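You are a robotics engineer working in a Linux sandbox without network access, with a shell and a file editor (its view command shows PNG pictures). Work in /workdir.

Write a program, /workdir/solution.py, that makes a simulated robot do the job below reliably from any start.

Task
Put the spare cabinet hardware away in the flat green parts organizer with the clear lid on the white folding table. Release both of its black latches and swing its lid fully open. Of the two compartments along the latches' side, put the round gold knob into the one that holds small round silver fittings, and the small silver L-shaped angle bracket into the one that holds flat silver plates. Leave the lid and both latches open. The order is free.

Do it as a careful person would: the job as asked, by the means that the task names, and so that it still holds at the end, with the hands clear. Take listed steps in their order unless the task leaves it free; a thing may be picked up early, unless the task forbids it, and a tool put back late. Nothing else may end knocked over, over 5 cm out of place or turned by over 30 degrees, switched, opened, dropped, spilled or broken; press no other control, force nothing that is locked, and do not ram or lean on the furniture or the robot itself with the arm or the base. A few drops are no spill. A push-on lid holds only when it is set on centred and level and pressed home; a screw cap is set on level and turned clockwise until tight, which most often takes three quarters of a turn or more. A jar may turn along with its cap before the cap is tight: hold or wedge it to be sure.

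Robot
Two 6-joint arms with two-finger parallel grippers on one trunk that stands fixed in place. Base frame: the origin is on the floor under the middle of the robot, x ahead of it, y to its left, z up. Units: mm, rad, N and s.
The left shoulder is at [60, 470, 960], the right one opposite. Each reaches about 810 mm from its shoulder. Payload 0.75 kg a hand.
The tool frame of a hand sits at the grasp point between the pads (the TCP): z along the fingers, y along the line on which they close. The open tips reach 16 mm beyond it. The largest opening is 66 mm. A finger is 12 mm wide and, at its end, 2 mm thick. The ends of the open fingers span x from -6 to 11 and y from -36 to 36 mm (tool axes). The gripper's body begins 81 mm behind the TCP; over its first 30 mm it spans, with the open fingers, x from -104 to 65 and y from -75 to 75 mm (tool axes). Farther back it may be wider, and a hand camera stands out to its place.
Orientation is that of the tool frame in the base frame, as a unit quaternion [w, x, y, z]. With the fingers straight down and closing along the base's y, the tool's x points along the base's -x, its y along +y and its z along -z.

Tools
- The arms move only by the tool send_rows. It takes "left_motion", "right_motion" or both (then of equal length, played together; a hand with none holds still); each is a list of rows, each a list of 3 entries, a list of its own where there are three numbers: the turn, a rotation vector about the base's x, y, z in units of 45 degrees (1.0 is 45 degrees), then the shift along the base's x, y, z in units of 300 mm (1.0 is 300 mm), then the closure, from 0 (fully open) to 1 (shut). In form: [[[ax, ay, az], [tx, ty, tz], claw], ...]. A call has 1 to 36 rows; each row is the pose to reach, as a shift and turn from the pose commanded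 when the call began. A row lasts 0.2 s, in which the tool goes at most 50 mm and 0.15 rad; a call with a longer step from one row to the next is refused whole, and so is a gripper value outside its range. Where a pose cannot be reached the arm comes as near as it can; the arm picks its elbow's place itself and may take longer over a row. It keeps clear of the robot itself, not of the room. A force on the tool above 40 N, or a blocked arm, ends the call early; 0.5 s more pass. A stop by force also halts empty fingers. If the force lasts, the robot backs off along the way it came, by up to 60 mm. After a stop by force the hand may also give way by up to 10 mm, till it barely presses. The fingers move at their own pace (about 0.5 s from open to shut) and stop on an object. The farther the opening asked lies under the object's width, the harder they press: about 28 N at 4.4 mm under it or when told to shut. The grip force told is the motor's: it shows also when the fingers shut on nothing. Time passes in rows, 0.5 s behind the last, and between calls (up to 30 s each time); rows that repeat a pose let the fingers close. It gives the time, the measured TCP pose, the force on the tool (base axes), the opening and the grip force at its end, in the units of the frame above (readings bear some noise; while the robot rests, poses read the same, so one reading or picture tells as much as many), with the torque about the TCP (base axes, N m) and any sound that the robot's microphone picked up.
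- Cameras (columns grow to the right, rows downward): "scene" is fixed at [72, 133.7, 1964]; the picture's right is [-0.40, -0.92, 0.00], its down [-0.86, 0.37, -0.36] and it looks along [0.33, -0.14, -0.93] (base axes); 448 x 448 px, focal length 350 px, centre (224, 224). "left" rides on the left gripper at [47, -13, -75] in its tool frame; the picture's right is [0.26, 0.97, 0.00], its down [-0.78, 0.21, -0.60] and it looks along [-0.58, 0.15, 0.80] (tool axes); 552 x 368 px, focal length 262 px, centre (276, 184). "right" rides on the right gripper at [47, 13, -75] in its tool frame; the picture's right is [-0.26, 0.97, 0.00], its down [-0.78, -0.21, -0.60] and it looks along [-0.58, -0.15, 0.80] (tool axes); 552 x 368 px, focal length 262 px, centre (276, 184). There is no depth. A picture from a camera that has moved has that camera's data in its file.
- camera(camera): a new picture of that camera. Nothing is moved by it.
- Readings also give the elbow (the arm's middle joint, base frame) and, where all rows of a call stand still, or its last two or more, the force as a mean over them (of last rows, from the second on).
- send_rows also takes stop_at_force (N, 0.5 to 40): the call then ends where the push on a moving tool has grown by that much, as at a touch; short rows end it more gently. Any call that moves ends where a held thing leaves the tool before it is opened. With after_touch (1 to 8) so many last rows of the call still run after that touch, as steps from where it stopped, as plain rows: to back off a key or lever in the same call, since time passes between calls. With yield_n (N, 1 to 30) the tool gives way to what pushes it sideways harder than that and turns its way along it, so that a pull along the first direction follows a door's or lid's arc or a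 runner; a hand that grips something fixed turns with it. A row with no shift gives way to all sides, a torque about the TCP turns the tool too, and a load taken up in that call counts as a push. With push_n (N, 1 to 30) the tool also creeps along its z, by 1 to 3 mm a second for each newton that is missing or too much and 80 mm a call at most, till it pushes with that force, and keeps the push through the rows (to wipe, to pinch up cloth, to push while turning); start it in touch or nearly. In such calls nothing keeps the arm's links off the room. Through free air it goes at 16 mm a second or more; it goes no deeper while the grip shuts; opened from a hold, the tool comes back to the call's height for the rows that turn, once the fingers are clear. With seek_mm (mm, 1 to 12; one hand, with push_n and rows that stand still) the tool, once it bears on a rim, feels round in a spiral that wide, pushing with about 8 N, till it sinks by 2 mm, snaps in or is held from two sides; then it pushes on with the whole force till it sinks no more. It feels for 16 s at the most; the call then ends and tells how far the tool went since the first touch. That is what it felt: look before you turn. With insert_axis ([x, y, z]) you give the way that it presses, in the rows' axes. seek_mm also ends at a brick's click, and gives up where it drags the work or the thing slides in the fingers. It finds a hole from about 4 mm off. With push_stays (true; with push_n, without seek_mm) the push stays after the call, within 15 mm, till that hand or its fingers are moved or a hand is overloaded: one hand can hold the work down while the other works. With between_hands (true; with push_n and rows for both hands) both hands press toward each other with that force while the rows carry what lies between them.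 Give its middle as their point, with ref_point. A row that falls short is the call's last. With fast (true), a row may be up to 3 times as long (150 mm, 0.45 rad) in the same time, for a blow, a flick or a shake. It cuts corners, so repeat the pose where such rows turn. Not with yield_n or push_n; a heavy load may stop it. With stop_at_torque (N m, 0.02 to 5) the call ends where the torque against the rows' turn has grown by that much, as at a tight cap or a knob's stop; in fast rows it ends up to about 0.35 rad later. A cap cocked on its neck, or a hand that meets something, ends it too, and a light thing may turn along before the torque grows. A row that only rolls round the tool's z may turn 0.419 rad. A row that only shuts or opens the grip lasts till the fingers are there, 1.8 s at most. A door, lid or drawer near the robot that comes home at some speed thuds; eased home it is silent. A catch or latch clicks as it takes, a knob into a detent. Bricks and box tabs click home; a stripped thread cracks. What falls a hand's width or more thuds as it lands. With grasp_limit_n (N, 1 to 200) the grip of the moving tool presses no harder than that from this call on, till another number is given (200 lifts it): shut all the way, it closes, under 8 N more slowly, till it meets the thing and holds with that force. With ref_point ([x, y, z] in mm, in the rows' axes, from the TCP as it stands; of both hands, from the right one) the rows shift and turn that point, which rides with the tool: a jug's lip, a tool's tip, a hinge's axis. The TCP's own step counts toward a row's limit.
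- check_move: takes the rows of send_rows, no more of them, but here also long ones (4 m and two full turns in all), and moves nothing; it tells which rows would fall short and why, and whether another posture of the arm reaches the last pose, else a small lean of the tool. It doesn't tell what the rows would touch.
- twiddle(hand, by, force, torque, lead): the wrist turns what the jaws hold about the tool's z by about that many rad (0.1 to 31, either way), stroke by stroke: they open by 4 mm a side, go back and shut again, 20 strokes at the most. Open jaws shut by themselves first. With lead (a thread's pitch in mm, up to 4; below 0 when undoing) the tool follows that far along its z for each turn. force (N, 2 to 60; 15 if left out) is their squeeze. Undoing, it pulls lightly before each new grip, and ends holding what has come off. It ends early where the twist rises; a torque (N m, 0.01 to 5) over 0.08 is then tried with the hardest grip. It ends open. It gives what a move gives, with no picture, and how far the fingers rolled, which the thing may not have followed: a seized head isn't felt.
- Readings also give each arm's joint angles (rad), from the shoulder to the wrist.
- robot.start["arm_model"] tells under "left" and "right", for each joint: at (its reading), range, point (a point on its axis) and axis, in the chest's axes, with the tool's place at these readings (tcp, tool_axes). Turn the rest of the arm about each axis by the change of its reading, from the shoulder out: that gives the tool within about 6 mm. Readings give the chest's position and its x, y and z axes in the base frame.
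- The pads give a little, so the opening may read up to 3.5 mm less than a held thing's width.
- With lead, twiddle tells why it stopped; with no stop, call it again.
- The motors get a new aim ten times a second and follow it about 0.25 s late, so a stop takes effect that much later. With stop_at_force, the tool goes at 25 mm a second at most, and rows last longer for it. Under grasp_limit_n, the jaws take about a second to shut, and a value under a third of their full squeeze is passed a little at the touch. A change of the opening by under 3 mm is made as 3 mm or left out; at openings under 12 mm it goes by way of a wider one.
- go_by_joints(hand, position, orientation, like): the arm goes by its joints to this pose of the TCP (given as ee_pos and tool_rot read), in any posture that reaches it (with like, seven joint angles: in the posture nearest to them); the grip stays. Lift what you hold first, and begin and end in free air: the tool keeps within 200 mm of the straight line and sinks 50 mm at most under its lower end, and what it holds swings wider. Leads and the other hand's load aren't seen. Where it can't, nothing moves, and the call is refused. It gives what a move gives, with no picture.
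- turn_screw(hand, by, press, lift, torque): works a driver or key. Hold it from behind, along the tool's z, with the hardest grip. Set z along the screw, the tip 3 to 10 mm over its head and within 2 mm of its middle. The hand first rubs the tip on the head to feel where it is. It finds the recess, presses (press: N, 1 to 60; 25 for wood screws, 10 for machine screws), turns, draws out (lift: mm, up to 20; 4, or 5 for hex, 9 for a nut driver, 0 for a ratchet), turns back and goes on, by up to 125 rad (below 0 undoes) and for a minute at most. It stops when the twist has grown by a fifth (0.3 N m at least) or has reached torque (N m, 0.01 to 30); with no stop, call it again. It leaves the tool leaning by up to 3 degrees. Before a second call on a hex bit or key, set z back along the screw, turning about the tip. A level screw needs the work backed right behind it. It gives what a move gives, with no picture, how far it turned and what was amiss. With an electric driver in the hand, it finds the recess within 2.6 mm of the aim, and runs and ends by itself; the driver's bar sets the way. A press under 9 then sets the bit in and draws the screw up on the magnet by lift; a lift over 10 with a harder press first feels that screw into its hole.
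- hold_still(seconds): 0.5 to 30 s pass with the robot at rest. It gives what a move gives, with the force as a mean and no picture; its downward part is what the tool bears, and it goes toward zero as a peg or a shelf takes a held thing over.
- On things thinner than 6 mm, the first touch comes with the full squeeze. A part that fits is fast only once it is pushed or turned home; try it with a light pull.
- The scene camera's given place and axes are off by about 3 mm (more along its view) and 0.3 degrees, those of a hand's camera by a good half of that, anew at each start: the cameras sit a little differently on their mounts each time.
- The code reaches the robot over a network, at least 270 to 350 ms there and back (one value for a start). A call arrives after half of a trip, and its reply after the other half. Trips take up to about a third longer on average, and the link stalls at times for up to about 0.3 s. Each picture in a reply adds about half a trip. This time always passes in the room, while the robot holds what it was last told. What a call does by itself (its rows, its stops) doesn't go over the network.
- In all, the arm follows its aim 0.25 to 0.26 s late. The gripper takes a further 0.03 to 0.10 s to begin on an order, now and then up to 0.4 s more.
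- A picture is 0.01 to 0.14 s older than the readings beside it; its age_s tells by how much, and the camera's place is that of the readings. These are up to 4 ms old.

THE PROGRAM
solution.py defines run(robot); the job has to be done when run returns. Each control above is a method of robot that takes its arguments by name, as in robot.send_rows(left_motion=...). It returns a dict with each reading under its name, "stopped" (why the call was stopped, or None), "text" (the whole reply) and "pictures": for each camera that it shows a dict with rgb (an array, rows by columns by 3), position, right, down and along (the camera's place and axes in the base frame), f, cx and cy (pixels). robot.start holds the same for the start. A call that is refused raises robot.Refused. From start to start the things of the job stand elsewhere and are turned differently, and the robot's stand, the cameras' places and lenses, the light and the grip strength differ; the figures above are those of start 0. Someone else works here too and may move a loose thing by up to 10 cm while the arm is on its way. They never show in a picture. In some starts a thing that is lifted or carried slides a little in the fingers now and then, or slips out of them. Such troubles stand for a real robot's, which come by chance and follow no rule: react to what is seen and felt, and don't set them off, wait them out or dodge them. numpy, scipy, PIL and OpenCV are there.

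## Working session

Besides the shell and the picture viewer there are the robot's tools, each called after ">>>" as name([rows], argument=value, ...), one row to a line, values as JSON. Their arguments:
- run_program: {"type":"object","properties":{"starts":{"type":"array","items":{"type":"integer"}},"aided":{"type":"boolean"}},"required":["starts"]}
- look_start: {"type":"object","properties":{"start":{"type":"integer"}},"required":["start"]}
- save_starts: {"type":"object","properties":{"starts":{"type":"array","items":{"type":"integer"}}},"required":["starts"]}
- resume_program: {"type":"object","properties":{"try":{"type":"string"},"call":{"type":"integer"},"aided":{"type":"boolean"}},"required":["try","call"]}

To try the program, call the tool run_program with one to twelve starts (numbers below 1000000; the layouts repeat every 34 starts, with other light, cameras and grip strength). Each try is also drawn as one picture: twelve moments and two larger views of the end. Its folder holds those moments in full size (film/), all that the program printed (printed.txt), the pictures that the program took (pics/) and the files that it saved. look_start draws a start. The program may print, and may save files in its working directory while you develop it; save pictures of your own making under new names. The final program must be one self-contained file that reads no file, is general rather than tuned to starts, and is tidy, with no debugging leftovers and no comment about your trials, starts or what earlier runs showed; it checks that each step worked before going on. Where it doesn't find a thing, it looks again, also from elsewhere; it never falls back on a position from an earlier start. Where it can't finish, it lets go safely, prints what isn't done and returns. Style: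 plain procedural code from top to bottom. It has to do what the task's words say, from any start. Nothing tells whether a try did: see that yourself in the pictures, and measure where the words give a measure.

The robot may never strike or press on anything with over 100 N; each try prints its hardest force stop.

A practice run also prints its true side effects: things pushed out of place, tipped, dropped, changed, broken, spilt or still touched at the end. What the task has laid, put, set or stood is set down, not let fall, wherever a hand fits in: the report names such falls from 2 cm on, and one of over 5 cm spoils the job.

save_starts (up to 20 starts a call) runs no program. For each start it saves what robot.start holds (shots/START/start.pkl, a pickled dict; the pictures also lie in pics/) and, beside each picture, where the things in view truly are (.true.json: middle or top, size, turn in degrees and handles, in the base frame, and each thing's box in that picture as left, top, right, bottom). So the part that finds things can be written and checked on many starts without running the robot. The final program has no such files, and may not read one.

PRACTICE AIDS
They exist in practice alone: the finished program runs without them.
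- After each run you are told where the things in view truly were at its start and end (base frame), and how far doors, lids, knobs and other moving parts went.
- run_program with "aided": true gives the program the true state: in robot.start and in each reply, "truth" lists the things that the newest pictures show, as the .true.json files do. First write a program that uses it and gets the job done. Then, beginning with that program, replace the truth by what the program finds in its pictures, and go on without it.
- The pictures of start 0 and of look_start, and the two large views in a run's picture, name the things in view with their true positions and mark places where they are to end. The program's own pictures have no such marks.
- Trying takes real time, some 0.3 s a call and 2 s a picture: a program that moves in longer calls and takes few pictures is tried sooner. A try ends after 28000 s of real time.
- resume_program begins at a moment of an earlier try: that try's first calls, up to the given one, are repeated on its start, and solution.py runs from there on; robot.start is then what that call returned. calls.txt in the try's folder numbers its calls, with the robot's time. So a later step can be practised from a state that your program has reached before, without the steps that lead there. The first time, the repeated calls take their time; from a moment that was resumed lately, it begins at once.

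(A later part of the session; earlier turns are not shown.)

```bash
cd /workdir; ls; cat mk; cat mkfinal; cat src/6_latch.py
```

```text
dev
mk
mkfinal
pics
runs
shots
solution.py
src
start0
#!/bin/bash
cd /workdir; cat src/[0-9]*.py src/x_aid.py dev/$1.py > solution.py; python -c "import ast;ast.parse(open('/workdir/solution.py').read())"
#!/usr/bin/env python3
"""Build solution.py from src/[0-9]*.py without the development calls."""
import ast, glob, re, sys
DEV = {'tell','note','spy','dump','dump_latch','dump_spot','dev_start','dev_end','dev_trace'}
text = ''.join(open(f).read() for f in sorted(glob.glob('/workdir/src/[0-9]*.py')))
drop = set()
for n in ast.walk(ast.parse(text)):
    if isinstance(n, ast.Expr) and isinstance(n.value, ast.Call) and getattr(n.value.func, 'id', '') in DEV:
        drop |= set(range(n.lineno, n.end_lineno + 1))
text = ''.join(l for i, l in enumerate(text.splitlines(True), 1) if i not in drop)
text = re.sub(r'\bsay\(', 'print(', text)
ast.parse(text)
open(sys.argv[1] if len(sys.argv) > 1 else '/workdir/solution.py', 'w').write(text)
print(len(text.splitlines()), 'lines; longest', max(map(len, text.splitlines())))


# ---------------------------------------------------------------- the latches

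LATCH_OPEN = 48


def calibrate(hand):
    """Learn a hand's error from a wide view of the organizer, once."""
    for distance in (300, 240, 360):
        if now.calibrated[hand]:
            return
        goal = plan_view(hand, at(110, 0, LID_TOP), distance)
        if goal is not None:
            travel(hand, goal, 0)
            sight(hand, 1)
    if not now.calibrated[hand]:
        raise Trouble(f"the {hand} hand's camera doesn't find the organizer")


def behind_lip(side, way, R):
    """Tool position with the fingertips on the lid, just behind a latch's hook."""
    return on_tip(at(LATCH_LIP, side * LATCH_V, LID_TOP) - 15 * way / (way @ now.axes[:, 0])[..., None], R)


def plan_spread(hand, side, misses=0):
    """A tool attitude whose fingers open along the latch's way, the outer one a little off the lid."""
    heading, tilt, sense = grid(np.arange(-12, 13, 4), np.arange(-40, 41, 5), [0, 1])
    way = apply(turn(Z, np.radians(heading)), now.axes[:, 0])
    R = np.stack([np.cross(way, -Z), way, 0 * way - Z], -1) @ turn(Z, np.pi * sense)
    R = turn(np.cross(way, Z), np.radians(7)) @ turn(way, np.radians(tilt)) @ R
    p, gaze = behind_lip(side, way, R), apply(R, mount(hand)[1][:, 2])
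    q = solve(hand, np.stack([p + 60 * Z, p - 15 * Z, p + 62 * way - 20 * Z, p + 40 * way + 60 * Z], 1), R[:, None])
    cost = 0.012 * tilt ** 2 + 0.06 * heading ** 2 + strain(q).max(1) + np.abs(q[:, 0, 5] - joints(hand)[5])
    cost += 60 * np.maximum(gaze[:, 2] + 0.75, 0) + 4 * (1 + side * gaze @ now.axes[:, 1]) + variety(misses, len(cost))
    cost[~continuous(q)] = np.inf
    boxes = neighbour_boxes() + ([] if lid_is_shut() else lid_boxes(now.lid))
    k = first_that(cost, lambda i: room_gap(hand, q[i], 50, boxes).min(1) > 14)
    return None if k is None else SimpleNamespace(cost=cost[k], hand=hand, R=R[k], way=way[k])


def over_latch(plan, side, out):
    """Sight the organizer from above a latch and `out` mm outside it. Returns the view, or None."""
    goal = solve(plan.hand, behind_lip(side, plan.way, plan.R) + 60 * Z + out * plan.way, plan.R, 1)
    if np.isnan(goal).any():
        return None
    travel(plan.hand, goal, 0)
    angles = (0, 35, 60) if out else (now.latch[side],)
    return sight(plan.hand, 8, [{**now.latch, side: angle} for angle in angles])


def see_latch(plan, side, expected):
    """Measure how far a latch is open."""
    for out in (40, 25, 10):
        view = over_latch(plan, side, out)
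        angle = None if view is None else latch_angle(view, side, expected)
        if angle is not None:
            now.latch[side] = angle
            dump_latch(view, side, plan.hand)
            note('latch', side, angle)
            return
        track(12)
    raise Trouble("a latch can't be seen")


def lean_of(plan):
    return np.degrees(pose(plan.hand)[1][2, 1] * np.sign(plan.way @ plan.R[:, 1]))


def spread(plan, side, lean, force):
    """Bear on the lid with one finger and push the latch off with the other by opening the hand.

    Returns False if the force's limit has ended it.
    """
    hand, axis = plan.hand, np.cross(plan.way, Z)
    reach(hand, behind_lip(side, plan.way, plan.R) + 5 * Z, plan.R, claw=1 - 13 / 66, exact=True)
    tell(hand, 'set %.1f' % lean_of(plan))
    done = nudge(hand, rows=7, **pressing(force))
    tell(hand, 'pressed %.1f' % lean_of(plan))
    for _ in range(3):
        if done and abs(lean - lean_of(plan)) > 0.6:
            spin = np.radians(np.clip(2 * (lean - lean_of(plan)), -4, 5)) * axis
            done = nudge(hand, spin=spin, rows=3, **pressing(force))
            tell(hand, 'lean %.1f' % lean_of(plan))
    for opening, shift in ((26, 5), (37, 7), (48, 8)):
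        if done:
            spin = np.radians(np.clip(lean - 0.06 * (opening - 26) - lean_of(plan), -2, 2)) * axis
            done = nudge(hand, shift * plan.way, spin, 3, 1 - opening / 66, **pressing(force))
            tell(hand, 'open %.1f' % lean_of(plan))
    spy(hand)
    for _ in range(4):
        if done and width(hand) < 44:
            done = nudge(hand, np.cross(0.12 * axis, 15 * (plan.way + Z)), 0.12 * axis, 3, **pressing(force))
            tell(hand, 'lever %.1f' % lean_of(plan))
    level = pose(hand)[0][2]
    for _ in range(5):
        if pose(hand)[0][2] < level + 3:
            nudge(hand, 9 * Z)
            tell(hand, 'eased')
    # The outer fingertip may be caught under the hook: shutting the hand toward it sets it free.
    nudge(hand, (width(hand) / 2 - 2) * plan.way + 6 * Z, rows=6, claw=1)
    tell(hand, 'shut %.1f' % lean_of(plan))
    rise(hand, 60)
    spy(hand)
    return done


def unhook(plan, side):
    """Set down a case that hangs by a latch's hook on a fingertip, and push the latch on until it comes off."""
    reach(plan.hand, on_tip(at(168, side * LATCH_V, LID_TOP + 4), plan.R), plan.R, claw=1)
    tell(plan.hand, 'UNHOOK')
    if nudge(plan.hand, rows=5, **pressing(13)):
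        tell(plan.hand, 'down')
        nudge(plan.hand, 28 * plan.way, rows=12, **pressing(13))
    tell(plan.hand, 'out')
    spy(plan.hand)
    rise(plan.hand, 60)


def pry(plan, side):
    """Open the hand between the case and a partly open latch, as deep as the gap lets the fingertips in."""
    hand, angle = plan.hand, now.latch[side]
    if angle < 40:
        entry, middle, level, opening = 164 if lid_is_shut() else min(132 + 0.9 * angle, 164), 174, 966, 24
    else:
        entry, middle, level, opening = (174, 177, 953, 28) if lid_is_shut() else (168, 172, 944, 36)
    points = on_tip(at([entry, entry, middle], side * LATCH_V, [990, level, level]), plan.R)
    reach(hand, points[0], plan.R, claw=1, exact=True)
    path = solve(hand, points, plan.R, 1)
    if follow(hand, path[1:2]):
        settle(hand, path[1], 2.5)
        tell(hand, 'in')
    if not now.reading["stopped"]:
        follow(hand, path[2:], 1 - opening / 66)
        tell(hand, 'pried')
        spy(hand)
        grip(hand, max(width(hand) - 10, 0))
    rise(hand, 50)
    spy(hand)


def take_turn(hand):
    park(OTHER[hand])
    calibrate(hand)


def open_latch(side):
    """Push a latch off the lid and on to its stop, until it is seen to be open."""
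    leans, force, pushes, misses = [6.5, 7.5, 5.5, 8, 6.5, 5, 7], 13, 0, 0
    for _ in range(12):
        plan = best_of(plan_spread(hand, side, misses) for hand in HANDS)
        if plan is None:
            make_room()
            continue
        note('spread', side, plan.hand, plan.cost, tilt_of(plan.R))
        take_turn(plan.hand)
        if over_latch(plan, side, 0) is None:
            track(12)
            misses += 1
            continue
        if now.latch[side] > 10 or not lid_is_shut():
            pry(plan, side)
            see_latch(plan, side, 60)
            pushes += 1
        elif leans:
            force = np.clip(force + (3 if spread(plan, side, leans.pop(0), force) else -3), 8, 19).item()
            if over_latch(plan, side, 25) is None:
                unhook(plan, side)
            see_latch(plan, side, 45)
        if pushes and now.latch[side] >= 60 - 8 * pushes:
            return
    raise Trouble("a latch doesn't open")


def check_latches(closely):
    """Push open again any latch that has been brushed; `closely`, each one, as a few degrees can't be seen."""
    view = track(4)
    for side, angle in [(side, latch_angle(view, side, now.latch[side])) for side in now.latch]:
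        note('check latch', side, angle)
        if angle is not None and angle < LATCH_OPEN:
            now.latch[side] = angle
        plan = best_of(plan_spread(hand, side) for hand in HANDS)
        if plan is not None and (closely or now.latch[side] < LATCH_OPEN):
            with suppress(Trouble):
                take_turn(plan.hand)
                see_latch(plan, side, 55)
        if now.latch[side] < LATCH_OPEN or closely and plan is not None:
            open_latch(side)
```

```bash
cd /workdir; cat src/4_act.py; cat dev/e32.py; cat dev/e30.py
```

```text
def travel(hand, goal, claw=None):
    """Take the arm through free air to joint angles, unless it loses its load on the way.

    Where it is stopped, it goes back, and then gives everything a wider berth.
    """
    loaded = now.loaded[hand]
    for berth in (0, 15, 30):
        anchor(hand)
        opening = width(hand) if claw is None else max(width(hand), 66 * (1 - claw))
        way = route(hand, goal, opening, grown(all_boxes(), berth))
        path = np.concatenate([way[:1]] + [np.linspace(a, b, 4)[1:] for a, b in zip(way, way[1:])])
        if follow(hand, path[1:], claw) or loaded is not now.loaded[hand]:
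            return
        tell(hand, 'travel stopped')
        anchor(hand)
        follow(hand, path[max(np.argmin(norm(path - joints(hand))) - 1, 0)::-1][:2])
    raise Trouble(f"the {hand} arm is stopped on its way")


def reach(hand, p, R=None, claw=None, exact=False):
    """Move the tool in a straight line."""
    path = straight(hand, p, R)
    if len(path) and follow(hand, path, claw) and exact:
        settle(hand, path[-1])


def plan_stroke(points, boxes, spare):
    """A hand and the joint angles that lead its shut fingertips through some points, or None."""
    R = attitudes(50, 10, 12)[:, None]
    for hand in sorted(HANDS, key=lambda hand: norm(points[0] - SHOULDER[hand])):
        q = solve(hand, on_tip(points, R), R)
        cost = np.where(continuous(q), tilt_of(R[:, 0]) + strain(q).max(1), np.inf)
        k = first_that(cost, lambda i: room_gap(hand, q[i], 0, boxes).min(1) > spare)
        if k is not None:
            return SimpleNamespace(hand=hand, path=q[k], cost=cost[k])
    return None


def rise(hand, height):
    """Lift the tool off what it touches; after a push its command lies deep."""
    level = pose(hand)[0][2] + height
    for _ in range(3):
        lack = level - pose(hand)[0][2]
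        if lack <= 0.4 * height:
            break
        nudge(hand, (lack + 10) * Z)
    anchor(hand)

def dev_start(robot):
    if 'truth' in robot.start: now.true0=true_org(robot.start)
    pickle.dump(robot.start,open('start.pkl','wb'))
    class Wrap:
        def __getattr__(s,k): return getattr(robot,k)
        def camera(s,**k): now.last_pic=robot.camera(**k); return now.last_pic
    now.robot=Wrap(); now.last_pic=robot.start
def dev_end():
    spy('scene'); say('cpu %.0f t %.0f'%(time.process_time(),now.reading['t']))
_run=run
def run(robot):
    try: _run(robot)
    except Exception:
        import traceback; say(traceback.format_exc())

def run(robot):
    class W:
        start=pickle.load(open('/workdir/runs/054_start2061/start.pkl','rb'))
        def __getattr__(s,k): return getattr(robot,k)
        def camera(s,**k): now.last_pic=robot.camera(**k); return now.last_pic
    try:
        set_up(W()); now.true0=true_org(W.start); now.last_pic=W.start
        v=view_of('scene',W.start['pictures']['scene']); find_organizer(v); survey(v,now.beside); now.home=now.origin,now.axes
        now.reading=robot.hold_still(seconds=0.5)
        for h in HANDS: now.adrift[h]=True; now.claw[h]=1-width(h)/66; anchor(h)
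        r=robot.camera(camera='scene'); now.origin,now.axes=true_org(r); now.lid=105; now.latch={-1:60,1:60}
        b=now.things[1]; now.things=[b]; b.spot=np.array([*(now.cup[:2]+[160,50]),TABLE,0]); b.parked=True
        do_job()
        dev_end()
    except Exception:
        import traceback; say(traceback.format_exc())

def dev_start(robot):
    if 'truth' in robot.start: now.true0=true_org(robot.start)
    pickle.dump(robot.start,open('start.pkl','wb'))
    class Wrap:
        def __getattr__(s,k): return getattr(robot,k)
        def camera(s,**k): now.last_pic=robot.camera(**k); return now.last_pic
    now.robot=Wrap(); now.last_pic=robot.start
def dev_end():
    spy('scene'); say('cpu %.0f t %.0f'%(time.process_time(),now.reading['t']))
_run=run
def run(robot):
    try: _run(robot)
    except Exception:
        import traceback; say(traceback.format_exc())

def do_job():
    get_bearings()
    make_room()
    for side in (1,-1): open_latch(side)
def set_back(): pass
def clear_away(*a): pass
```

```bash
cd /workdir; cat src/1_core.py; cat src/x_aid.py; cat dev/f.sh dev/lg.sh
```

```text
"""Open the parts organizer and put the knob and the angle bracket away in it.

Lengths are in mm. The organizer's frame has its origin on the floor under the
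middle of the shut lid, u pointing out of the latches' side, and v = Z x u.
"""
from contextlib import suppress
from types import SimpleNamespace

import cv2
import numpy as np
from scipy.sparse.csgraph import dijkstra
from scipy.spatial.transform import Rotation

X, Y, Z = np.eye(3)
HANDS = ("left", "right")
OTHER = {"left": "right", "right": "left"}
TABLE = 880.0
now = SimpleNamespace()


class Trouble(Exception):
    """A step could not be done."""


# ---------------------------------------------------------------- geometry

def unit(v):
    v = np.asarray(v, float)
    return v / np.linalg.norm(v, axis=-1, keepdims=True)


def norm(v):
    return np.linalg.norm(v, axis=-1)


def turn(axis, angle):
    """Rotation matrices about unit axes; both arguments broadcast."""
    vec = np.asarray(axis, float) * np.asarray(angle, float)[..., None]
    return Rotation.from_rotvec(vec.reshape(-1, 3)).as_matrix().reshape(vec.shape + (3,))


def rotvec(R):
    return Rotation.from_matrix(R.reshape(-1, 3, 3)).as_rotvec().reshape(R.shape[:-1])


def apply(R, v):
    return np.einsum("...ij,...j->...i", R, v)


def inverse(R):
    return np.swapaxes(R, -1, -2)


def grid(*values):
    """Every combination of the values, as one flat array for each argument."""
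    return [g.ravel() for g in np.meshgrid(*values, indexing="ij")]


def attitudes(most, step, rolls):
    """Tool orientations that lean up to `most` degrees from straight down."""
    found = []
    for tilt in np.radians(np.arange(0, most + 1, step)):
        count = max(1, int(2 * np.pi * np.sin(tilt) / np.radians(step)))
        heading, roll = grid(np.arange(count) * 2 * np.pi / count, np.arange(rolls) * 2 * np.pi / rolls)
        found.append(turn(apply(turn(Z, heading), X), tilt) @ turn(Z, roll) @ turn(Y, np.pi))
    return np.concatenate(found)


def tool_axes(heading, tilt):
    """Tool orientations whose fingers close along a level heading and lean about it."""
    way = apply(turn(Z, heading), X)
    return turn(way, tilt) @ np.stack([np.cross(way, -Z), way, 0 * way - Z], -1)


def tilt_of(R):
    return np.degrees(np.arccos(np.clip(-R[..., 2, 2], -1, 1)))


def box(origin, axes, low, high, rounding=0):
    low, high = np.array(low, float), np.array(high, float)
    return origin + axes @ (low + high) / 2, axes, (high - low) / 2, rounding


def grown(boxes, margin):
    return [(centre, axes, half + margin, rounding + margin) for centre, axes, half, rounding in boxes]


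def box_gap(points, boxes):
    """Signed distance from the points to the nearest box."""
    gap = np.full(points.shape[:-1], 1e3)
    for centre, axes, half, rounding in boxes:
        out = np.abs((points - centre) @ axes) - half + rounding
        gap = np.minimum(gap, norm(np.maximum(out, 0)) + np.minimum(out.max(-1), 0) - rounding)
    return gap


# ---------------------------------------------------------------- the arms

SHOULDER = {"left": np.array([60.0, 470, 960]), "right": np.array([60.0, -470, 960])}
JOINT_SIGN = {"left": np.array([-1, 1, 1, -1, 1, -1]), "right": np.ones(6)}
JOINT_LOW = np.array([-2.9, -1.7, 0.42, -2.9, 0.2, -2.95])
JOINT_HIGH = np.array([2.9, 1.17, 2.9, 2.9, 2.15, 2.95])
JOINT_SLACK = np.array([0.1, 0.03, 0.17, 0.1, 0.06, 0.1])
PARKED = {"left": np.array([0.5, -0.5, 1.6, 0, 1.9, 0]), "right": np.array([-0.5, -0.5, 1.6, 0, 1.9, 0])}
UPPER_ARM, CRANK, FOREARM, HAND = np.hypot(300, 60), np.arctan2(60, 300), 300.0, 200.0
# A joint comes to rest SAG beyond its command, less PLAY in the way it last moved.
SAG = np.array([2, 13, 9, -4, -2, 3]) * 1e-3
PLAY = np.array([4, 18, 15, 4, 8, 6]) * 1e-3
# Spheres (x, y, z, radius) that fill one shut finger, and the rest of the hand.
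FINGER = np.array([
    [2.5, 1, 11, 4], [-1, 3, 1, 5], [6, 3, 1, 5], [-3, 5, -10, 6.5], [8, 5, -10, 6.5],
    [-5, 7.5, -20, 8], [11, 7.5, -20, 8], [-6, 10, -33, 11], [14, 10, -33, 11],
    [-6, 12.5, -48, 13], [17, 12.5, -48, 13], [-1, 13, -68, 13], [13, 13, -68, 13]])
PALM = np.array(
    [[x, y, -89, 13] for x in (-9, 22) for y in range(-64, 65, 16)]
    + [[x, y, -122, 24] for x in (-88, -66, -42) for y in (-6, 6)]
    + [[-4, -12, -118, 28], [-4, 12, -118, 28], [35, 0, -100, 20], [48, 13, -76, 20],
       [0, 0, -155, 36], [0, 0, -180, 36], [0, 0, -205, 38]], float)
FINGERS = 2 * len(FINGER)
TIP = np.array([2.5, 0, 15])


def forward(hand, q):
    """Tool position, tool orientation and elbow, as the motors tell them."""
    q = np.asarray(q, float)
    waist = turn(Z, q[..., 0])
    elbow = SHOULDER[hand] + UPPER_ARM * (waist @ turn(Y, q[..., 1] + CRANK))[..., 2]
    fore = waist @ turn(Y, q[..., 1] + q[..., 2] - np.pi / 2)
    R = fore @ turn(X, q[..., 3]) @ turn(Y, q[..., 4]) @ turn(X, q[..., 5]) @ turn(Y, np.pi / 2)
    return elbow + FOREARM * fore[..., 0] + HAND * R[..., 2], R, elbow


def true_pose(hand, q):
    """Tool pose corrected by what the hand's camera has shown of the arm's error."""
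    p, R, _ = forward(hand, q + now.bias[hand])
    return p + now.offset[hand], R


def solve(hand, p, R, slack=0.0):
    """Joint angles that put the tool at true poses; NaN where there are none.

    Plans keep away from the joints' ends, so that there is slack for corrections.
    """
    w = p - now.offset[hand] - HAND * R[..., 2] - SHOULDER[hand]
    cosine = (norm(w) ** 2 - UPPER_ARM ** 2 - FOREARM ** 2) / (2 * UPPER_ARM * FOREARM)
    bend = np.arccos(np.clip(cosine, -1, 1))
    waist = np.arctan2(w[..., 1], w[..., 0])
    lean = (np.arctan2(norm(w[..., :2]), w[..., 2])
            - np.arctan2(FOREARM * np.sin(bend), UPPER_ARM + FOREARM * np.cos(bend)))
    M = inverse(turn(Z, waist) @ turn(Y, lean + bend - np.pi / 2)) @ R @ turn(Y, -np.pi / 2)
    q = np.stack([waist, lean - CRANK, bend + CRANK, np.arctan2(M[..., 1, 0], -M[..., 2, 0]),
                  np.arccos(np.clip(M[..., 0, 0], -1, 1)), np.arctan2(M[..., 0, 1], M[..., 0, 2])], -1)
    q -= now.bias[hand]
    return np.where(within_limits(q, slack)[..., None], q, np.nan)


def within_limits(q, slack=0.0):
    return np.all((q > JOINT_LOW - slack * JOINT_SLACK) & (q < JOINT_HIGH + slack * JOINT_SLACK), -1)


def continuous(q):
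    """Whether paths of joint angles (..., step, joint) are complete and have no jumps."""
    return np.all(np.abs(np.diff(q, axis=-2)) < 0.9, (-1, -2))


def joints(hand):
    return np.delete(np.array(now.reading[hand + "_joint angles"]), 2) * JOINT_SIGN[hand]


def pose(hand):
    return true_pose(hand, joints(hand))


def width(hand):
    return now.reading[hand + "_width"]


def hand_spheres(hand, opening):
    finger = FINGER + [0, opening / 2, 0, 0]
    palm = PALM * [1, 1 if hand == "right" else -1, 1, 1]
    load = [[0, 0, 14, 24]] if now.loaded[hand] else np.zeros((0, 4))
    return np.concatenate([finger, finger * [1, -1, 1, 1], palm, load])


def body(hand, q, opening):
    """Centres and radii of spheres that fill the hand and the arm."""
    p, R = true_pose(hand, q)
    elbow, wrist = forward(hand, q)[2][..., None, :], (p - HAND * R[..., 2])[..., None, :]
    own, along = hand_spheres(hand, opening), np.linspace(0, 1, 8)[1:, None]
    centres = [p[..., None, :] + own[:, :3] @ inverse(R), wrist + along * (elbow - wrist),
               elbow + along[:5] * (SHOULDER[hand] - elbow)]
    return np.concatenate(centres, -2), np.concatenate([own[:, 3], np.full(12, 36.0)])


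def room_gap(hand, q, opening, boxes, first=0):
    """Clearance between boxes and the arm, from its sphere number `first` on."""
    centres, radii = body(hand, q, opening)
    return (box_gap(centres[..., first:, :], boxes) - radii[first:]).min(-1)


def arm_gap(hand, q, opening, other):
    """Clearance between the arm and the spheres of the other one."""
    centres, radii = body(hand, q, opening)
    square = (centres ** 2).sum(-1)[..., None] + (other[0] ** 2).sum(-1) - 2 * centres @ other[0].T
    return (np.sqrt(np.maximum(square, 0)) - radii[:, None] - other[1]).min((-1, -2))


def other_arm(hand):
    return body(OTHER[hand], joints(OTHER[hand]), width(OTHER[hand]))


# ---------------------------------------------------------------- moving

def send(hand, path, claw=None, **options):
    """Command the joint angles of `path`, in as many rows as they need."""
    claw = now.claw[hand] if claw is None else claw
    now.claw[hand] = claw
    steps, last = [], now.aim[hand]
    for q in path:
        p, R, _ = forward(hand, np.linspace(last, q, 9))
        size = max(norm(np.diff(p, axis=0)).max() / 46, norm(rotvec(R[1:] @ inverse(R[:-1]))).max() / 0.14)
        steps += list(np.linspace(last, q, int(8 * size) + 2)[1:])
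        last = q
    for i in range(0, len(steps), 36):
        p0, R0, _ = forward(hand, now.aim[hand])
        p, R, _ = forward(hand, steps[i:i + 36])
        rows = [[(a / (np.pi / 4)).tolist(), (b / 300).tolist(), float(claw)]
                for a, b in zip(rotvec(R @ R0.T), p - p0)]
        now.reading = now.robot.send_rows(**{hand + "_motion": rows}, **options)
        now.aim[hand] = steps[i:i + 36][-1]
        if now.reading["stopped"]:
            now.aim[hand], now.adrift[hand] = joints(hand) - SAG, True
            if "left the tool" in now.reading["stopped"]:
                now.loaded[hand] = None
            return False
    return True


def nudge(hand, shift=0 * Z, spin=0 * Z, rows=1, claw=None, **options):
    """Shift and turn the command, wherever a push has left it, and move the fingers along with it."""
    count = max(rows, int(max(norm(shift) / 40, norm(spin) / 0.12)) + 1)
    claws = np.linspace(now.claw[hand], now.claw[hand] if claw is None else claw, count + 1)
    motion = [[(k / count * spin / (np.pi / 4)).tolist(), (k / count * shift / 300).tolist(), float(claws[k])]
              for k in range(1, count + 1)]
    now.reading = now.robot.send_rows(**{hand + "_motion": motion}, **options)
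    now.claw[hand], now.adrift[hand] = claws[-1], True
    return not now.reading["stopped"]


def grip(hand, opening, **options):
    """Move the fingers alone."""
    send(hand, [now.aim[hand]] * 3, 1 - opening / 66, **options)


def pressing(force):
    """Options that keep the tool pushing down."""
    return dict(push_n=force, push_stays=True, insert_axis=[0, 0, -1])


def follow(hand, path, claw=None):
    """Move through those joint angles of a path that exist, leading each joint by its play."""
    last = joints(hand)
    lead, led = now.aim[hand] - last, []
    for q in path[np.isfinite(path[:, 0])]:
        moves = np.abs(q - last) > 0.002
        lead = np.where(moves, np.sign(q - last) * PLAY - SAG, lead)
        last = np.where(moves, q, last)
        led.append(q + lead)
    return send(hand, led, claw)


def settle(hand, q, tolerance=1.5):
    """Take out what is left between the joints and their goal."""
    for _ in range(2):
        if norm(forward(hand, q)[0] - forward(hand, joints(hand))[0]) < tolerance:
            break
        error, lead = q - joints(hand), now.aim[hand] - joints(hand) + SAG
        taut = np.sign(error) * lead > 0.4 * PLAY
        step = np.where(taut, error, error + np.sign(error) * 0.8 * PLAY - lead)
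        send(hand, [now.aim[hand] + np.where(np.abs(error) < 0.0015, 0, step)])


def anchor(hand):
    """In free air, make the command known again after a stop or a push has shifted it."""
    if now.adrift[hand]:
        q = np.clip(joints(hand) - SAG, JOINT_LOW, JOINT_HIGH)
        p, R, _ = forward(hand, q)
        now.reading = now.robot.go_by_joints(
            hand=hand, position=p.tolist(), orientation=np.roll(Rotation.from_matrix(R).as_quat(), 1).tolist(),
            like=np.insert(q * JOINT_SIGN[hand], 2, 0).tolist())
        now.aim[hand], now.adrift[hand] = q, False


def straight(hand, p, R):
    """Joint angles along a straight line from where the tool is, as far as they exist."""
    p0, R0 = pose(hand)
    vec = np.zeros(3) if R is None else rotvec(R @ R0.T)
    count = int(max(norm(p - p0) / 25, norm(vec) / 0.1)) + 1
    share = np.linspace(0, 1, count + 1)[1:]
    path = solve(hand, p0 + share[:, None] * (p - p0), turn(vec, share) @ R0, 1)
    return path[np.isfinite(path[:, 0])]


def path_gap(hand, a, b, opening, boxes, count):
    """Least clearance on straight moves of the joints from a to b."""
    q = np.moveaxis(np.linspace(*np.broadcast_arrays(a, b), count), 0, -2)
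    return np.minimum(room_gap(hand, q, opening, boxes), arm_gap(hand, q, opening, other_arm(hand)) - 15).min(-1)


def path_cost(hand, a, b):
    q = np.moveaxis(np.linspace(*np.broadcast_arrays(a, b), 6), 0, -2)
    p = true_pose(hand, q)[0]
    risk = bool(now.loaded[hand]) * (np.maximum(p[..., 2] - 1020, 0) / 40 + np.maximum(now.edge - p[..., 0], 0) / 10)
    return (norm(np.diff(p, axis=-2)) * (1 + risk[..., 1:])).sum(-1) + 120 * norm(b - a)


def shortest_way(hand, nodes, neighbours, opening, boxes):
    """The cheapest clear way from the first of some postures to the second over the others, or None."""
    need = np.minimum(path_gap(hand, nodes, nodes, opening, boxes, 1) - 4, 22)
    apart = norm((nodes[:, None] - nodes) * [3, 3, 2, 1, 1, 0.5])
    near = np.argsort(np.argsort(apart)) <= neighbours
    near[:2] = True
    i, j = np.nonzero(np.triu(near | near.T, 1))
    cost, clear = np.zeros(near.shape), np.zeros(near.shape, bool)
    cost[i, j] = path_cost(hand, nodes[i], nodes[j]) + 20 + 15 * (44 - need[i] - need[j])
    while True:
        following, way = dijkstra(cost, False, 1, True)[1], [0]
        if following[0] < 0:
            return None
        while way[-1] != 1:
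            way.append(following[way[-1]])
        legs = np.sort([way[:-1], way[1:]], 0)
        for a, b in legs.T[~clear[tuple(legs)]]:
            gap = path_gap(hand, nodes[a], nodes[b], opening, boxes, int(12 * apart[a, b]) + 4)
            clear[a, b] = gap > min(need[a], need[b])
            cost[a, b] *= clear[a, b]
        if clear[tuple(legs)].all():
            return nodes[way]


def route(hand, goal, opening, boxes):
    """Joint angles of a short way to the goal that keeps clear of the boxes and the other arm."""
    if not np.isfinite(goal).all():
        raise Trouble(f"the {hand} arm can't reach its goal")
    ends, random = np.array([joints(hand), goal]), np.random.default_rng(0)
    searches = (0, 0, 26), (250, 0.9, 26), (350, 1.8, 26), (500, 2.5, 26), (500, 1.5, 16), (700, 3, 16)
    for count, scatter, least in searches:
        via = ends[0] + np.clip(random.uniform(-0.3, 1.3, (4 * count + 1, 1)), 0, 1) * (ends[1] - ends[0])
        via += random.normal(size=via.shape) * random.uniform(0, scatter, (len(via), 1)) * [.3, .4, .4, .3, .4, .3]
        via = np.vstack([PARKED[hand], via[within_limits(via)]])
        via = via[path_gap(hand, via, via, opening, boxes, 1) > least][:count]
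        way = shortest_way(hand, np.vstack([ends, via]), 8, opening, boxes)
        if way is not None:
            return shortest_way(hand, np.vstack([ends, way[1:-1]]), len(way), opening, boxes)
    dump('route', hand=hand, goal=goal, opening=opening, boxes=boxes)
    raise Trouble(f"the {hand} arm has no clear way")

# ======== dev helpers
import pickle, time
from PIL import Image
np.set_printoptions(precision=1, suppress=True, linewidth=170)
def truth(r,name):
    t=r.get('truth') or []
    if isinstance(t,dict): t=t['things']
    for x in t:
        if x['name']==name: return x
def parts(r):
    return [(x['name'][10:],x.get('now')) if 'now' in x else (x['centre'][:2],x['yaw']) for x in r['truth'] if x['name'].startswith('organizer ') or x['name']=='parts organizer']
def true_org(r):
    l=truth(r,'organizer lid'); a=np.array(l['axis']); u=unit([-a[1],a[0],0])
    o=np.array(l['pivot'])+161*u; o[2]=0
    return o,np.column_stack([u,np.cross(Z,u),Z])
def snap(c,name):
    r=dict(now.robot.camera(camera=c))
    r['state']={k:v for k,v in now.reading.items() if k not in('pictures','text','truth')}
    pickle.dump(r,open(name+'.pkl','wb')); Image.fromarray(r['pictures'][c]['rgb']).save(name+'.png')
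    return r
import builtins
LOG=[]
def print(*a):
    LOG.append(1)
    with open('log.txt','a') as f: builtins.print(*a,file=f)
def say(*a): print(*a); builtins.print(*a)
def begin(robot):
    now.robot, now.reading = robot, robot.start
    now.offset={h:np.zeros(3) for h in HANDS}; now.bias={h:np.zeros(6) for h in HANDS}
    now.aim={h:joints(h) for h in HANDS}; now.claw={h:0. for h in HANDS}; now.adrift={h:False for h in HANDS}; now.edge=260; now.loaded={h:False for h in HANDS}; now.calibrated={h:False for h in HANDS}; now.latch={-1:0.,1:0.}; now.lid=0.; now.cup=now.driver=None
def tell(h,tag=''):
    p,R=pose(h); t=now.reading['text']
    print(tag,h,'t',now.reading['t'],'tip',now.axes.T@(p+R@TIP-now.origin),'F',now.reading[h+'_force'],'w',width(h),now.reading['stopped'] or '', '' if t.startswith('t:') else t.split('t: ')[0], [l for l in t.split('\n') if 'sound' in l] or '')
def note(*a): print('   ',*[('%.2f'%x if isinstance(x,(float,np.floating)) else np.round(np.array(x,float),2).tolist() if isinstance(x,list) else x) for x in a])
def spy(c='left'):
    if 'truth' not in now.robot.start: return
    r=now.robot.camera(camera=c); out=[]
    for x in r['truth']:
        if x['name'].startswith('organizer ') and 'now' in x: out.append('%s %.0f'%(x['name'][10:],x['now']))
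    if truth(r,'organizer lid'):
        o,A=true_org(r); out+=['moved',(o-now.true0[0])@now.true0[1][:,:2],'%.1f'%np.degrees(rotvec(A@now.true0[1].T)[2])]
    print('      TRUE',*out)
def start_up(robot):
    begin(robot)
    if 'truth' in robot.start: now.true0=true_org(robot.start)
    V={c:view_of(c,p) for c,p in robot.start['pictures'].items()}
    find_organizer(V['scene']); survey(V['scene'],V['left'])

def dump_latch(view,side,hand):
    if 'truth' not in now.robot.start: return
    r=now.robot.camera(camera=hand); x=truth(r,'organizer %s latch'%('right' if side>0 else 'left'))
    if x: pickle.dump(dict(view={k:(v.astype('float16') if getattr(v,'size',0)>99 else v) for k,v in vars(view).items()},origin=now.origin,axes=now.axes,side=side,angle=x['now'],latch=dict(now.latch)),open('latch%03d.pkl'%len(LOG),'wb'))

def dump(name,**more):
    pack=lambda v:SimpleNamespace(**{k:(x.astype('float16') if getattr(x,'size',0)>999 else x) for k,x in vars(v).items()})
    st={k:v for k,v in vars(now).items() if k not in('robot','table_views','reading','last_pic','dumped')}
    st['reading']={k:v for k,v in now.reading.items() if k not in('pictures','truth')}
    st['table_views']={h:[pack(v) for v in vs] for h,vs in now.table_views.items()}
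    pickle.dump(dict(state=st,**{k:pack(v) if hasattr(v,'light') else v for k,v in more.items()}),open('%s%03d.pkl'%(name,len(LOG)),'wb'))

def dump_spot(view,thing,radius):
    if 'truth' not in now.robot.start or thing.name!='bracket' or getattr(now,'dumped',None) is view: return
    now.dumped=view
    x=truth(now.last_pic,'angle bracket')
    pickle.dump(dict(view={k:(v.astype('float16') if getattr(v,'size',0)>999 else v) for k,v in vars(view).items()},origin=now.origin,axes=now.axes,edge=now.edge,spot=thing.spot,levels=thing.levels,radius=radius,true=x),open('spot%03d.pkl'%len(LOG),'wb'))

def dev_trace():
    import traceback; print(traceback.format_exc()[-700:])
#!/bin/bash
sed -E 's/ (left|right) t [0-9.]+//; s/left latch/L/; s/right latch/R/; s/ +/ /g' | cut -c1-${1:-130} | awk '/^ TRUE/{printf " |%s", substr($0,6); next}{printf "\n%s",$0}'; echo
#!/bin/bash
# lg.sh run [grep -v pattern]
for d in /workdir/runs/$1_start*; do echo "== ${d##*start}"; grep -Ev "${2:-zzz}" $d/log.txt | sed -E 's/ (left|right) t [0-9.]+//; s/left latch/L/; s/right latch/R/; s/ +/ /g; s/\(the readings.*//' | cut -c1-${3:-150} | awk '/^ TRUE/{printf " |%s", substr($0,6); next}{printf "\n%s",$0}'; echo; done
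```

```bash
cd /workdir; ls runs/070_start4088 runs/070_start4088/pics | head -80; cat runs/070_start4088/log.txt | dev/f.sh 200 | head -90; sed -n 108,140p runs/070_start4088/calls.txt | cut -c1-200
```

```text
runs/070_start4088:
calls.txt
film
film.png
latch066.pkl
latch075.pkl
log.txt
pics
place012.pkl
printed.txt
solution.py
spot008.pkl
start.pkl

runs/070_start4088/pics:
000_left.json
000_left.png
000_right.json
000_right.png
000_scene.json
000_scene.png
001_scene.json
001_scene.png
005_scene.json
005_scene.png
006_scene.json
006_scene.png
007_scene.json
007_scene.png
009_right.json
009_right.png
012_right.json
012_right.png
014_right.json
014_right.png
018_left.json
018_left.png
021_left.json
021_left.png
023_left.json
023_left.png
037_left.json
037_left.png
038_left.json
038_left.png
052_scene.json
052_scene.png
053_scene.json
053_scene.png
065_scene.json
065_scene.png
066_scene.json
066_scene.png
078_scene.json
078_scene.png
079_scene.json
079_scene.png
090_scene.json
090_scene.png
091_scene.json
091_scene.png
093_right.json
093_right.png
103_right.json
103_right.png
111_right.json
111_right.png
113_right.json
113_right.png
116_right.json
116_right.png
117_right.json
117_right.png
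119_right.json
119_right.png
126_right.json
126_right.png
131_right.json
131_right.png
133_right.json

 above 0.31 [ 0.4 0.6 0.1 -0.3]
 above 0.89 [ 0.2 0.1 0.1 -0.9]
 organizer 35557.10 [0.31, 0.89]
 above 0.87 [ 0. -0. -0.1 -0.8]
 silver 0.38 0.03
 above 0.88 [-0. -0. -0. -0.9]
 spot knob [380.4 209.4 880. -1.1] 444.56 
 spot bracket [326.2 211.7 880. 5.2] 751.39 
 best pose 96.34 [ -7.9 -33.8 0. ] -28.00
 delivery knob 200
 above 0.88 [ 0. 0. 0. -0.9]
 sight right [0.88] [ 0.1 -0.7 -0.3 0.8 -0.1 -0.2 -0.6 -0.2 0.2 0.1 0. 0.1]
 better place knob 60.35 [340. 117. 880.] [42.4 42.4 42.4 42.4 42.4 42.4 42.4 42.4]
 carry knob left 44.23 0.00 [340. 117. 880. 4.7]
 sight left [0.92] [ 0. 0.1 0.1 -0.3 0.1 -0.1 -0.1 0.2 -0.1 0. -0. 0. ]
 spot knob [384.9 213.7 880. 0. ] 486.76 
 spot knob [384.9 214.6 880. 0.2] 455.80 
at thing tip [-231.9 -153.9 887.9] F [1.6, -1.7, 5.0] w 55.9 
gripped tip [-232.7 -153.8 886.8] F [3.0, -1.6, 7.2] w 28.8 
put tip [-129. -179.4 886.9] F [2.0, -1.5, 4.7] w 28.8  | L 0 R 0 lid -0 moved [0. 0.] 0.0
 spot knob [342.1 120. 880. 0. ] 508.61 
 delivery knob 43.92
 delivery bracket 12.02
 slide left [ -7.8 -34. 0. ] -27.96
 leg [ -7. -30.4 -54.5]
drag tip [124.2 -90.8 978.7] F [10.4, 9.6, 17.5] w 0.0 
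dragged tip [ 65.6 -165.3 979.2] F [-9.4, -25.3, 15.4] w 0.0 
 above 0.86 [ 0.1 0.9 2.8 -0.9] | L 0 R 0 lid -0 moved [-24.5 -38.4] -15.1
 slide left [14.4 6.5 0. ] -13.24
 leg [ 14.4 6.5 -28.9]
drag tip [124.3 90. 978.6] F [17.8, 12.6, 16.0] w 0.0 
dragged tip [156.1 67.3 979.1] F [22.0, 12.7, 17.9] w 0.0 
 above 0.83 [-0.5 -0.2 0.8 -0.9] | L 0 R 0 lid -0 moved [ -4.6 -50.8] -21.5
 slide left [-10. 13.3 0. ] -6.41
 leg [-10. 13.3 -14. ]
drag tip [-100.6 -63.9 976. ] F [5.8, -7.8, 15.9] w 0.0 
dragged tip [-114.9 -36.7 976. ] F [-11.3, 2.4, 19.6] w 0.0 
 above 0.86 [ 0.4 -0.6 0.9 -1. ] | L 0 R 0 lid -0 moved [ -4.9 -31.9] -26.5
 slide left [-2.4 -4.5 0. ] -1.69
 leg [-2.4 -4.5 -3.7]
drag tip [ 74.8 -57.5 978.8] F [14.5, 16.7, 15.9] w 0.0 
dragged tip [ 70.9 -63.3 979.3] F [-9.9, -19.3, 8.4] w 0.0 
 above 0.87 [ 0.1 0.1 0.3 -1. ] | L 0 R 0 lid -0 moved [ -9.6 -34.6] -27.7
 slide left [ 0.6 -0.2 0. ] -0.65
 spread 1 right 7.04 16.52
 sight right [0.8] [-0.1 0.6 0.4 0.3 -0.2 -0.1 -0. -0.1 -0.6 0.2 0.7 -0.5]
set 6.9 tip [129. 63.2 981.8] F [-2.9, -4.6, -9.9] w 13.0 
pressed 4.3 tip [126.8 62.6 978.6] F [12.0, 14.1, 19.1] w 12.5 
lean 6.6 tip [127.7 63.3 979.1] F [-9.5, -11.6, 6.6] w 13.7 
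open 6.5 tip [130.8 63.8 978.8] F [11.8, 15.4, 29.4] w 25.0 
open 5.7 tip [134.9 64. 980.2] F [16.2, 18.5, 25.3] w 37.7 
open 4.8 tip [141.8 64.5 979.9] F [17.6, 19.5, 24.1] w 48.7  | L 0 R 30 lid -0 moved [-11.2 -32.9] -27.3
eased tip [145.7 63.7 980.9] F [-6.0, -6.0, 3.8] w 48.5 
eased tip [150.3 62. 981.2] F [-14.4, -14.8, -5.7] w 47.8 
eased tip [150.8 62.4 987.7] F [-16.7, -16.2, -7.0] w 47.8 
shut 9.7 tip [169. 60.9 981.4] F [16.6, 18.6, 3.8] w 0.0  | L 0 R 30 lid -0 moved [ -6.9 -34.9] -28.5
 sight right [0.71, 0.76, 0.65] [ 0.1 0. -0. 0.4 -0.4 -0. -0. 0. -0.1 0. -0.1 -0.2]
 sight right [0.68, 0.75, 0.62] [-0. -0. -0. -0. -0.2 0.1 -0. -0. -0.1 0.1 0.2 0.1]
 angles 1 [0.4, 0.42, 0.46, 0.57, 0.67, 0.94, 1.0, 0.9, 0.83, 0.86]
 latch 1 30.00
 spread 1 right 5.67 12.19
 sight right [0.75] [ 0. -0. -0. 0. 0. -0. 0. 0. 0. -0.1 -0.2 -0.1]
in tip [163.8 65.4 965.5] F [-0.3, -2.0, -9.2] w 0.0 
pried tip [172.4 64. 963.4] F [17.1, 17.1, 4.2] w 23.5  | L 0 R 60 lid -0 moved [-14.7 -32.3] -28.1 | L 0 R 60 lid -0 moved [-13.7 -32.1] -28.1
 sight right [0.61, 0.71, 0.78] [-0.1 0.2 0.2 0.4 0.2 0. -0. -0.1 -0.2 0.3 0.7 0.2]
 angles 1 [1.0, 0.97, 0.85, 0.75, 0.67, 0.67, 0.69, 0.72, 0.67, 0.64]
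 latch 1 60.00
 spread -1 right 9.77 8.60
 sight right [0.81] [ 0.1 -0.3 -0.1 -0.1 0.1 -0. -0. 0.1 0.3 0. -0.4 0.1]
set 6.7 tip [127.7 -64.6 981.1] F [-1.7, -2.9, -8.3] w 13.4 
pressed 3.4 tip [123.9 -63.9 977.2] F [12.5, 16.4, 19.2] w 13.0 
lean 6.2 tip [124.7 -64.4 977.5] F [-9.7, -11.1, 5.6] w 13.9 
open 6.0 tip [126.3 -63.8 978.2] F [11.4, 15.6, 26.7] w 24.2 
open 5.8 tip [131.6 -64.4 978.6] F [13.8, 17.8, 23.5] w 38.4 
open 4.3 tip [136.7 -64.2 978.3] F [16.9, 22.5, 25.0] w 45.8  | L 22 R 60 lid -0 moved [-16.8 -30.6] -28.5
eased tip [138.9 -63.7 978.5] F [-8.6, -10.5, -2.6] w 44.6 
eased tip [141.5 -63.4 983.4] F [-10.8, -13.2, -4.9] w 45.1 
shut 7.1 tip [159.8 -61.1 979.6] F [16.6, 21.2, 7.7] w 24.7  | L 24 R 60 lid -0 moved [ 2.9 -32.6] -30.1
 sight right [0.1, 0.2, 0.19, 0.06, 0.07] [ 0.2 0.5 -0.1 0.5 -1.5 -0.7 0.4 0.5 -0.4 -1.9 -2.9 -0.7]
UNHOOK tip [165.1 -65.1 980.6] F [14.7, 20.7, 9.6] w 0.0 
down tip [165.9 -66. 981. ] F [10.7, 14.7, 20.1] w 0.0 
out tip [188.1 -65.6 980.6] F [15.2, 18.1, 23.7] w 0.0  | L 23 R 60 lid -0 moved [ 8.1 -43.8] -30.1
 sight right [0.1, 0.15, 0.17, 0.02, 0.05] [ 0.1 0.3 -0.1 0.2 -1.1 -0.4 0.3 0.4 -0.2 -1.3 -2. -0.1]
 above 0.08 [-2.6 -0.5 -0.5 -0.2]
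 above 0.21 [-4.4 0.7 -2.1 -0.2]
 above 0.24 [-2.1 0.1 -1.9 -0.1]
 above -0.06 [0. 0.1 0. 0. ]
 above 0.24 [ 1.8 -1.6 2.2 -0. ]
 organizer -11035.94 [-0.06, 0.24]
108 233.9 s go_by_joints
109 234.2 s camera
110 235.9 s send_rows
111 236.2 s camera
112 237.7 s camera
113 243.5 s send_rows
114 243.9 s camera
115 245.8 s send_rows
116 246.9 s send_rows
117 248.0 s send_rows
118 250.2 s send_rows
119 251.7 s send_rows
120 253.1 s send_rows
121 254.6 s send_rows
122 256.0 s send_rows
123 256.3 s camera
124 257.6 s send_rows
125 258.6 s send_rows
126 260.7 s send_rows
127 261.9 s send_rows
128 263.0 s go_by_joints
129 263.3 s camera
130 265.0 s send_rows
131 265.3 s camera
132 268.0 s send_rows
133 269.8 s send_rows
134 273.1 s send_rows
135 273.4 s camera
136 274.8 s send_rows
137 275.9 s go_by_joints
138 277.3 s send_rows
139 277.7 s camera
140 283.4 s send_rows
```

```bash
cd /workdir; ls runs/070_start4088/pics | grep png | tr '\n' ' '; cat dev/sheet.py; ls runs/070_start4088/film
```

```text
000_left.png 000_right.png 000_scene.png 001_scene.png 005_scene.png 006_scene.png 007_scene.png 009_right.png 012_right.png 014_right.png 018_left.png 021_left.png 023_left.png 037_left.png 038_left.png 052_scene.png 053_scene.png 065_scene.png 066_scene.png 078_scene.png 079_scene.png 090_scene.png 091_scene.png 093_right.png 103_right.png 111_right.png 113_right.png 116_right.png 117_right.png 119_right.png 126_right.png 131_right.png 133_right.png 134_right.png 137_right.png 146_right.png 153_right.png 155_right.png 160_right.png 164_right.png 166_scene.png 167_scene.png 172_scene.png 173_scene.png 178_scene.png 179_scene.png 184_scene.png 185_scene.png 190_scene.png 191_scene.png 196_scene.png 197_scene.png 202_scene.png import sys
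from PIL import Image, ImageDraw
d=sys.argv[1]; names=sys.argv[2:]
W,H=400,290; cols=4
S=Image.new('RGB',(W*cols,H*((len(names)+cols-1)//cols)))
for i,n in enumerate(names):
    im=Image.open(f'{d}/pics/{n}.png').convert('RGB')
    if 'scene' in n: im=im.crop((90,110,390,328))
    im=im.resize((W,int(W*im.height/im.width)),Image.LANCZOS)
    ImageDraw.Draw(im).text((3,3),n,fill=(255,255,0)); S.paste(im,(W*(i%cols),H*(i//cols)))
S.save('/workdir/dev/sheet0.png')
00_0s.png
01_8s.png
02_85s.png
03_112s.png
04_144s.png
05_165s.png
06_185s.png
07_230s.png
08_293s.png
09_311s.png
10_331s.png
11_339s.png
```

```bash
cd /workdir; python - <<'E'
from PIL import Image, ImageDraw
d='runs/070_start4088/pics/'
names=['126_right','131_right','146_right','153_right','155_right','160_right']
S=Image.new('RGB',(552*3,368*2))
for i,n in enumerate(names):
    im=Image.open(d+n+'.png').convert('RGB'); ImageDraw.Draw(im).text((3,3),n,fill=(255,255,0)); S.paste(im,(552*(i%3),368*(i//3)))
S.save('dev/sheet0.png')
E
```

```text
(no output)
```

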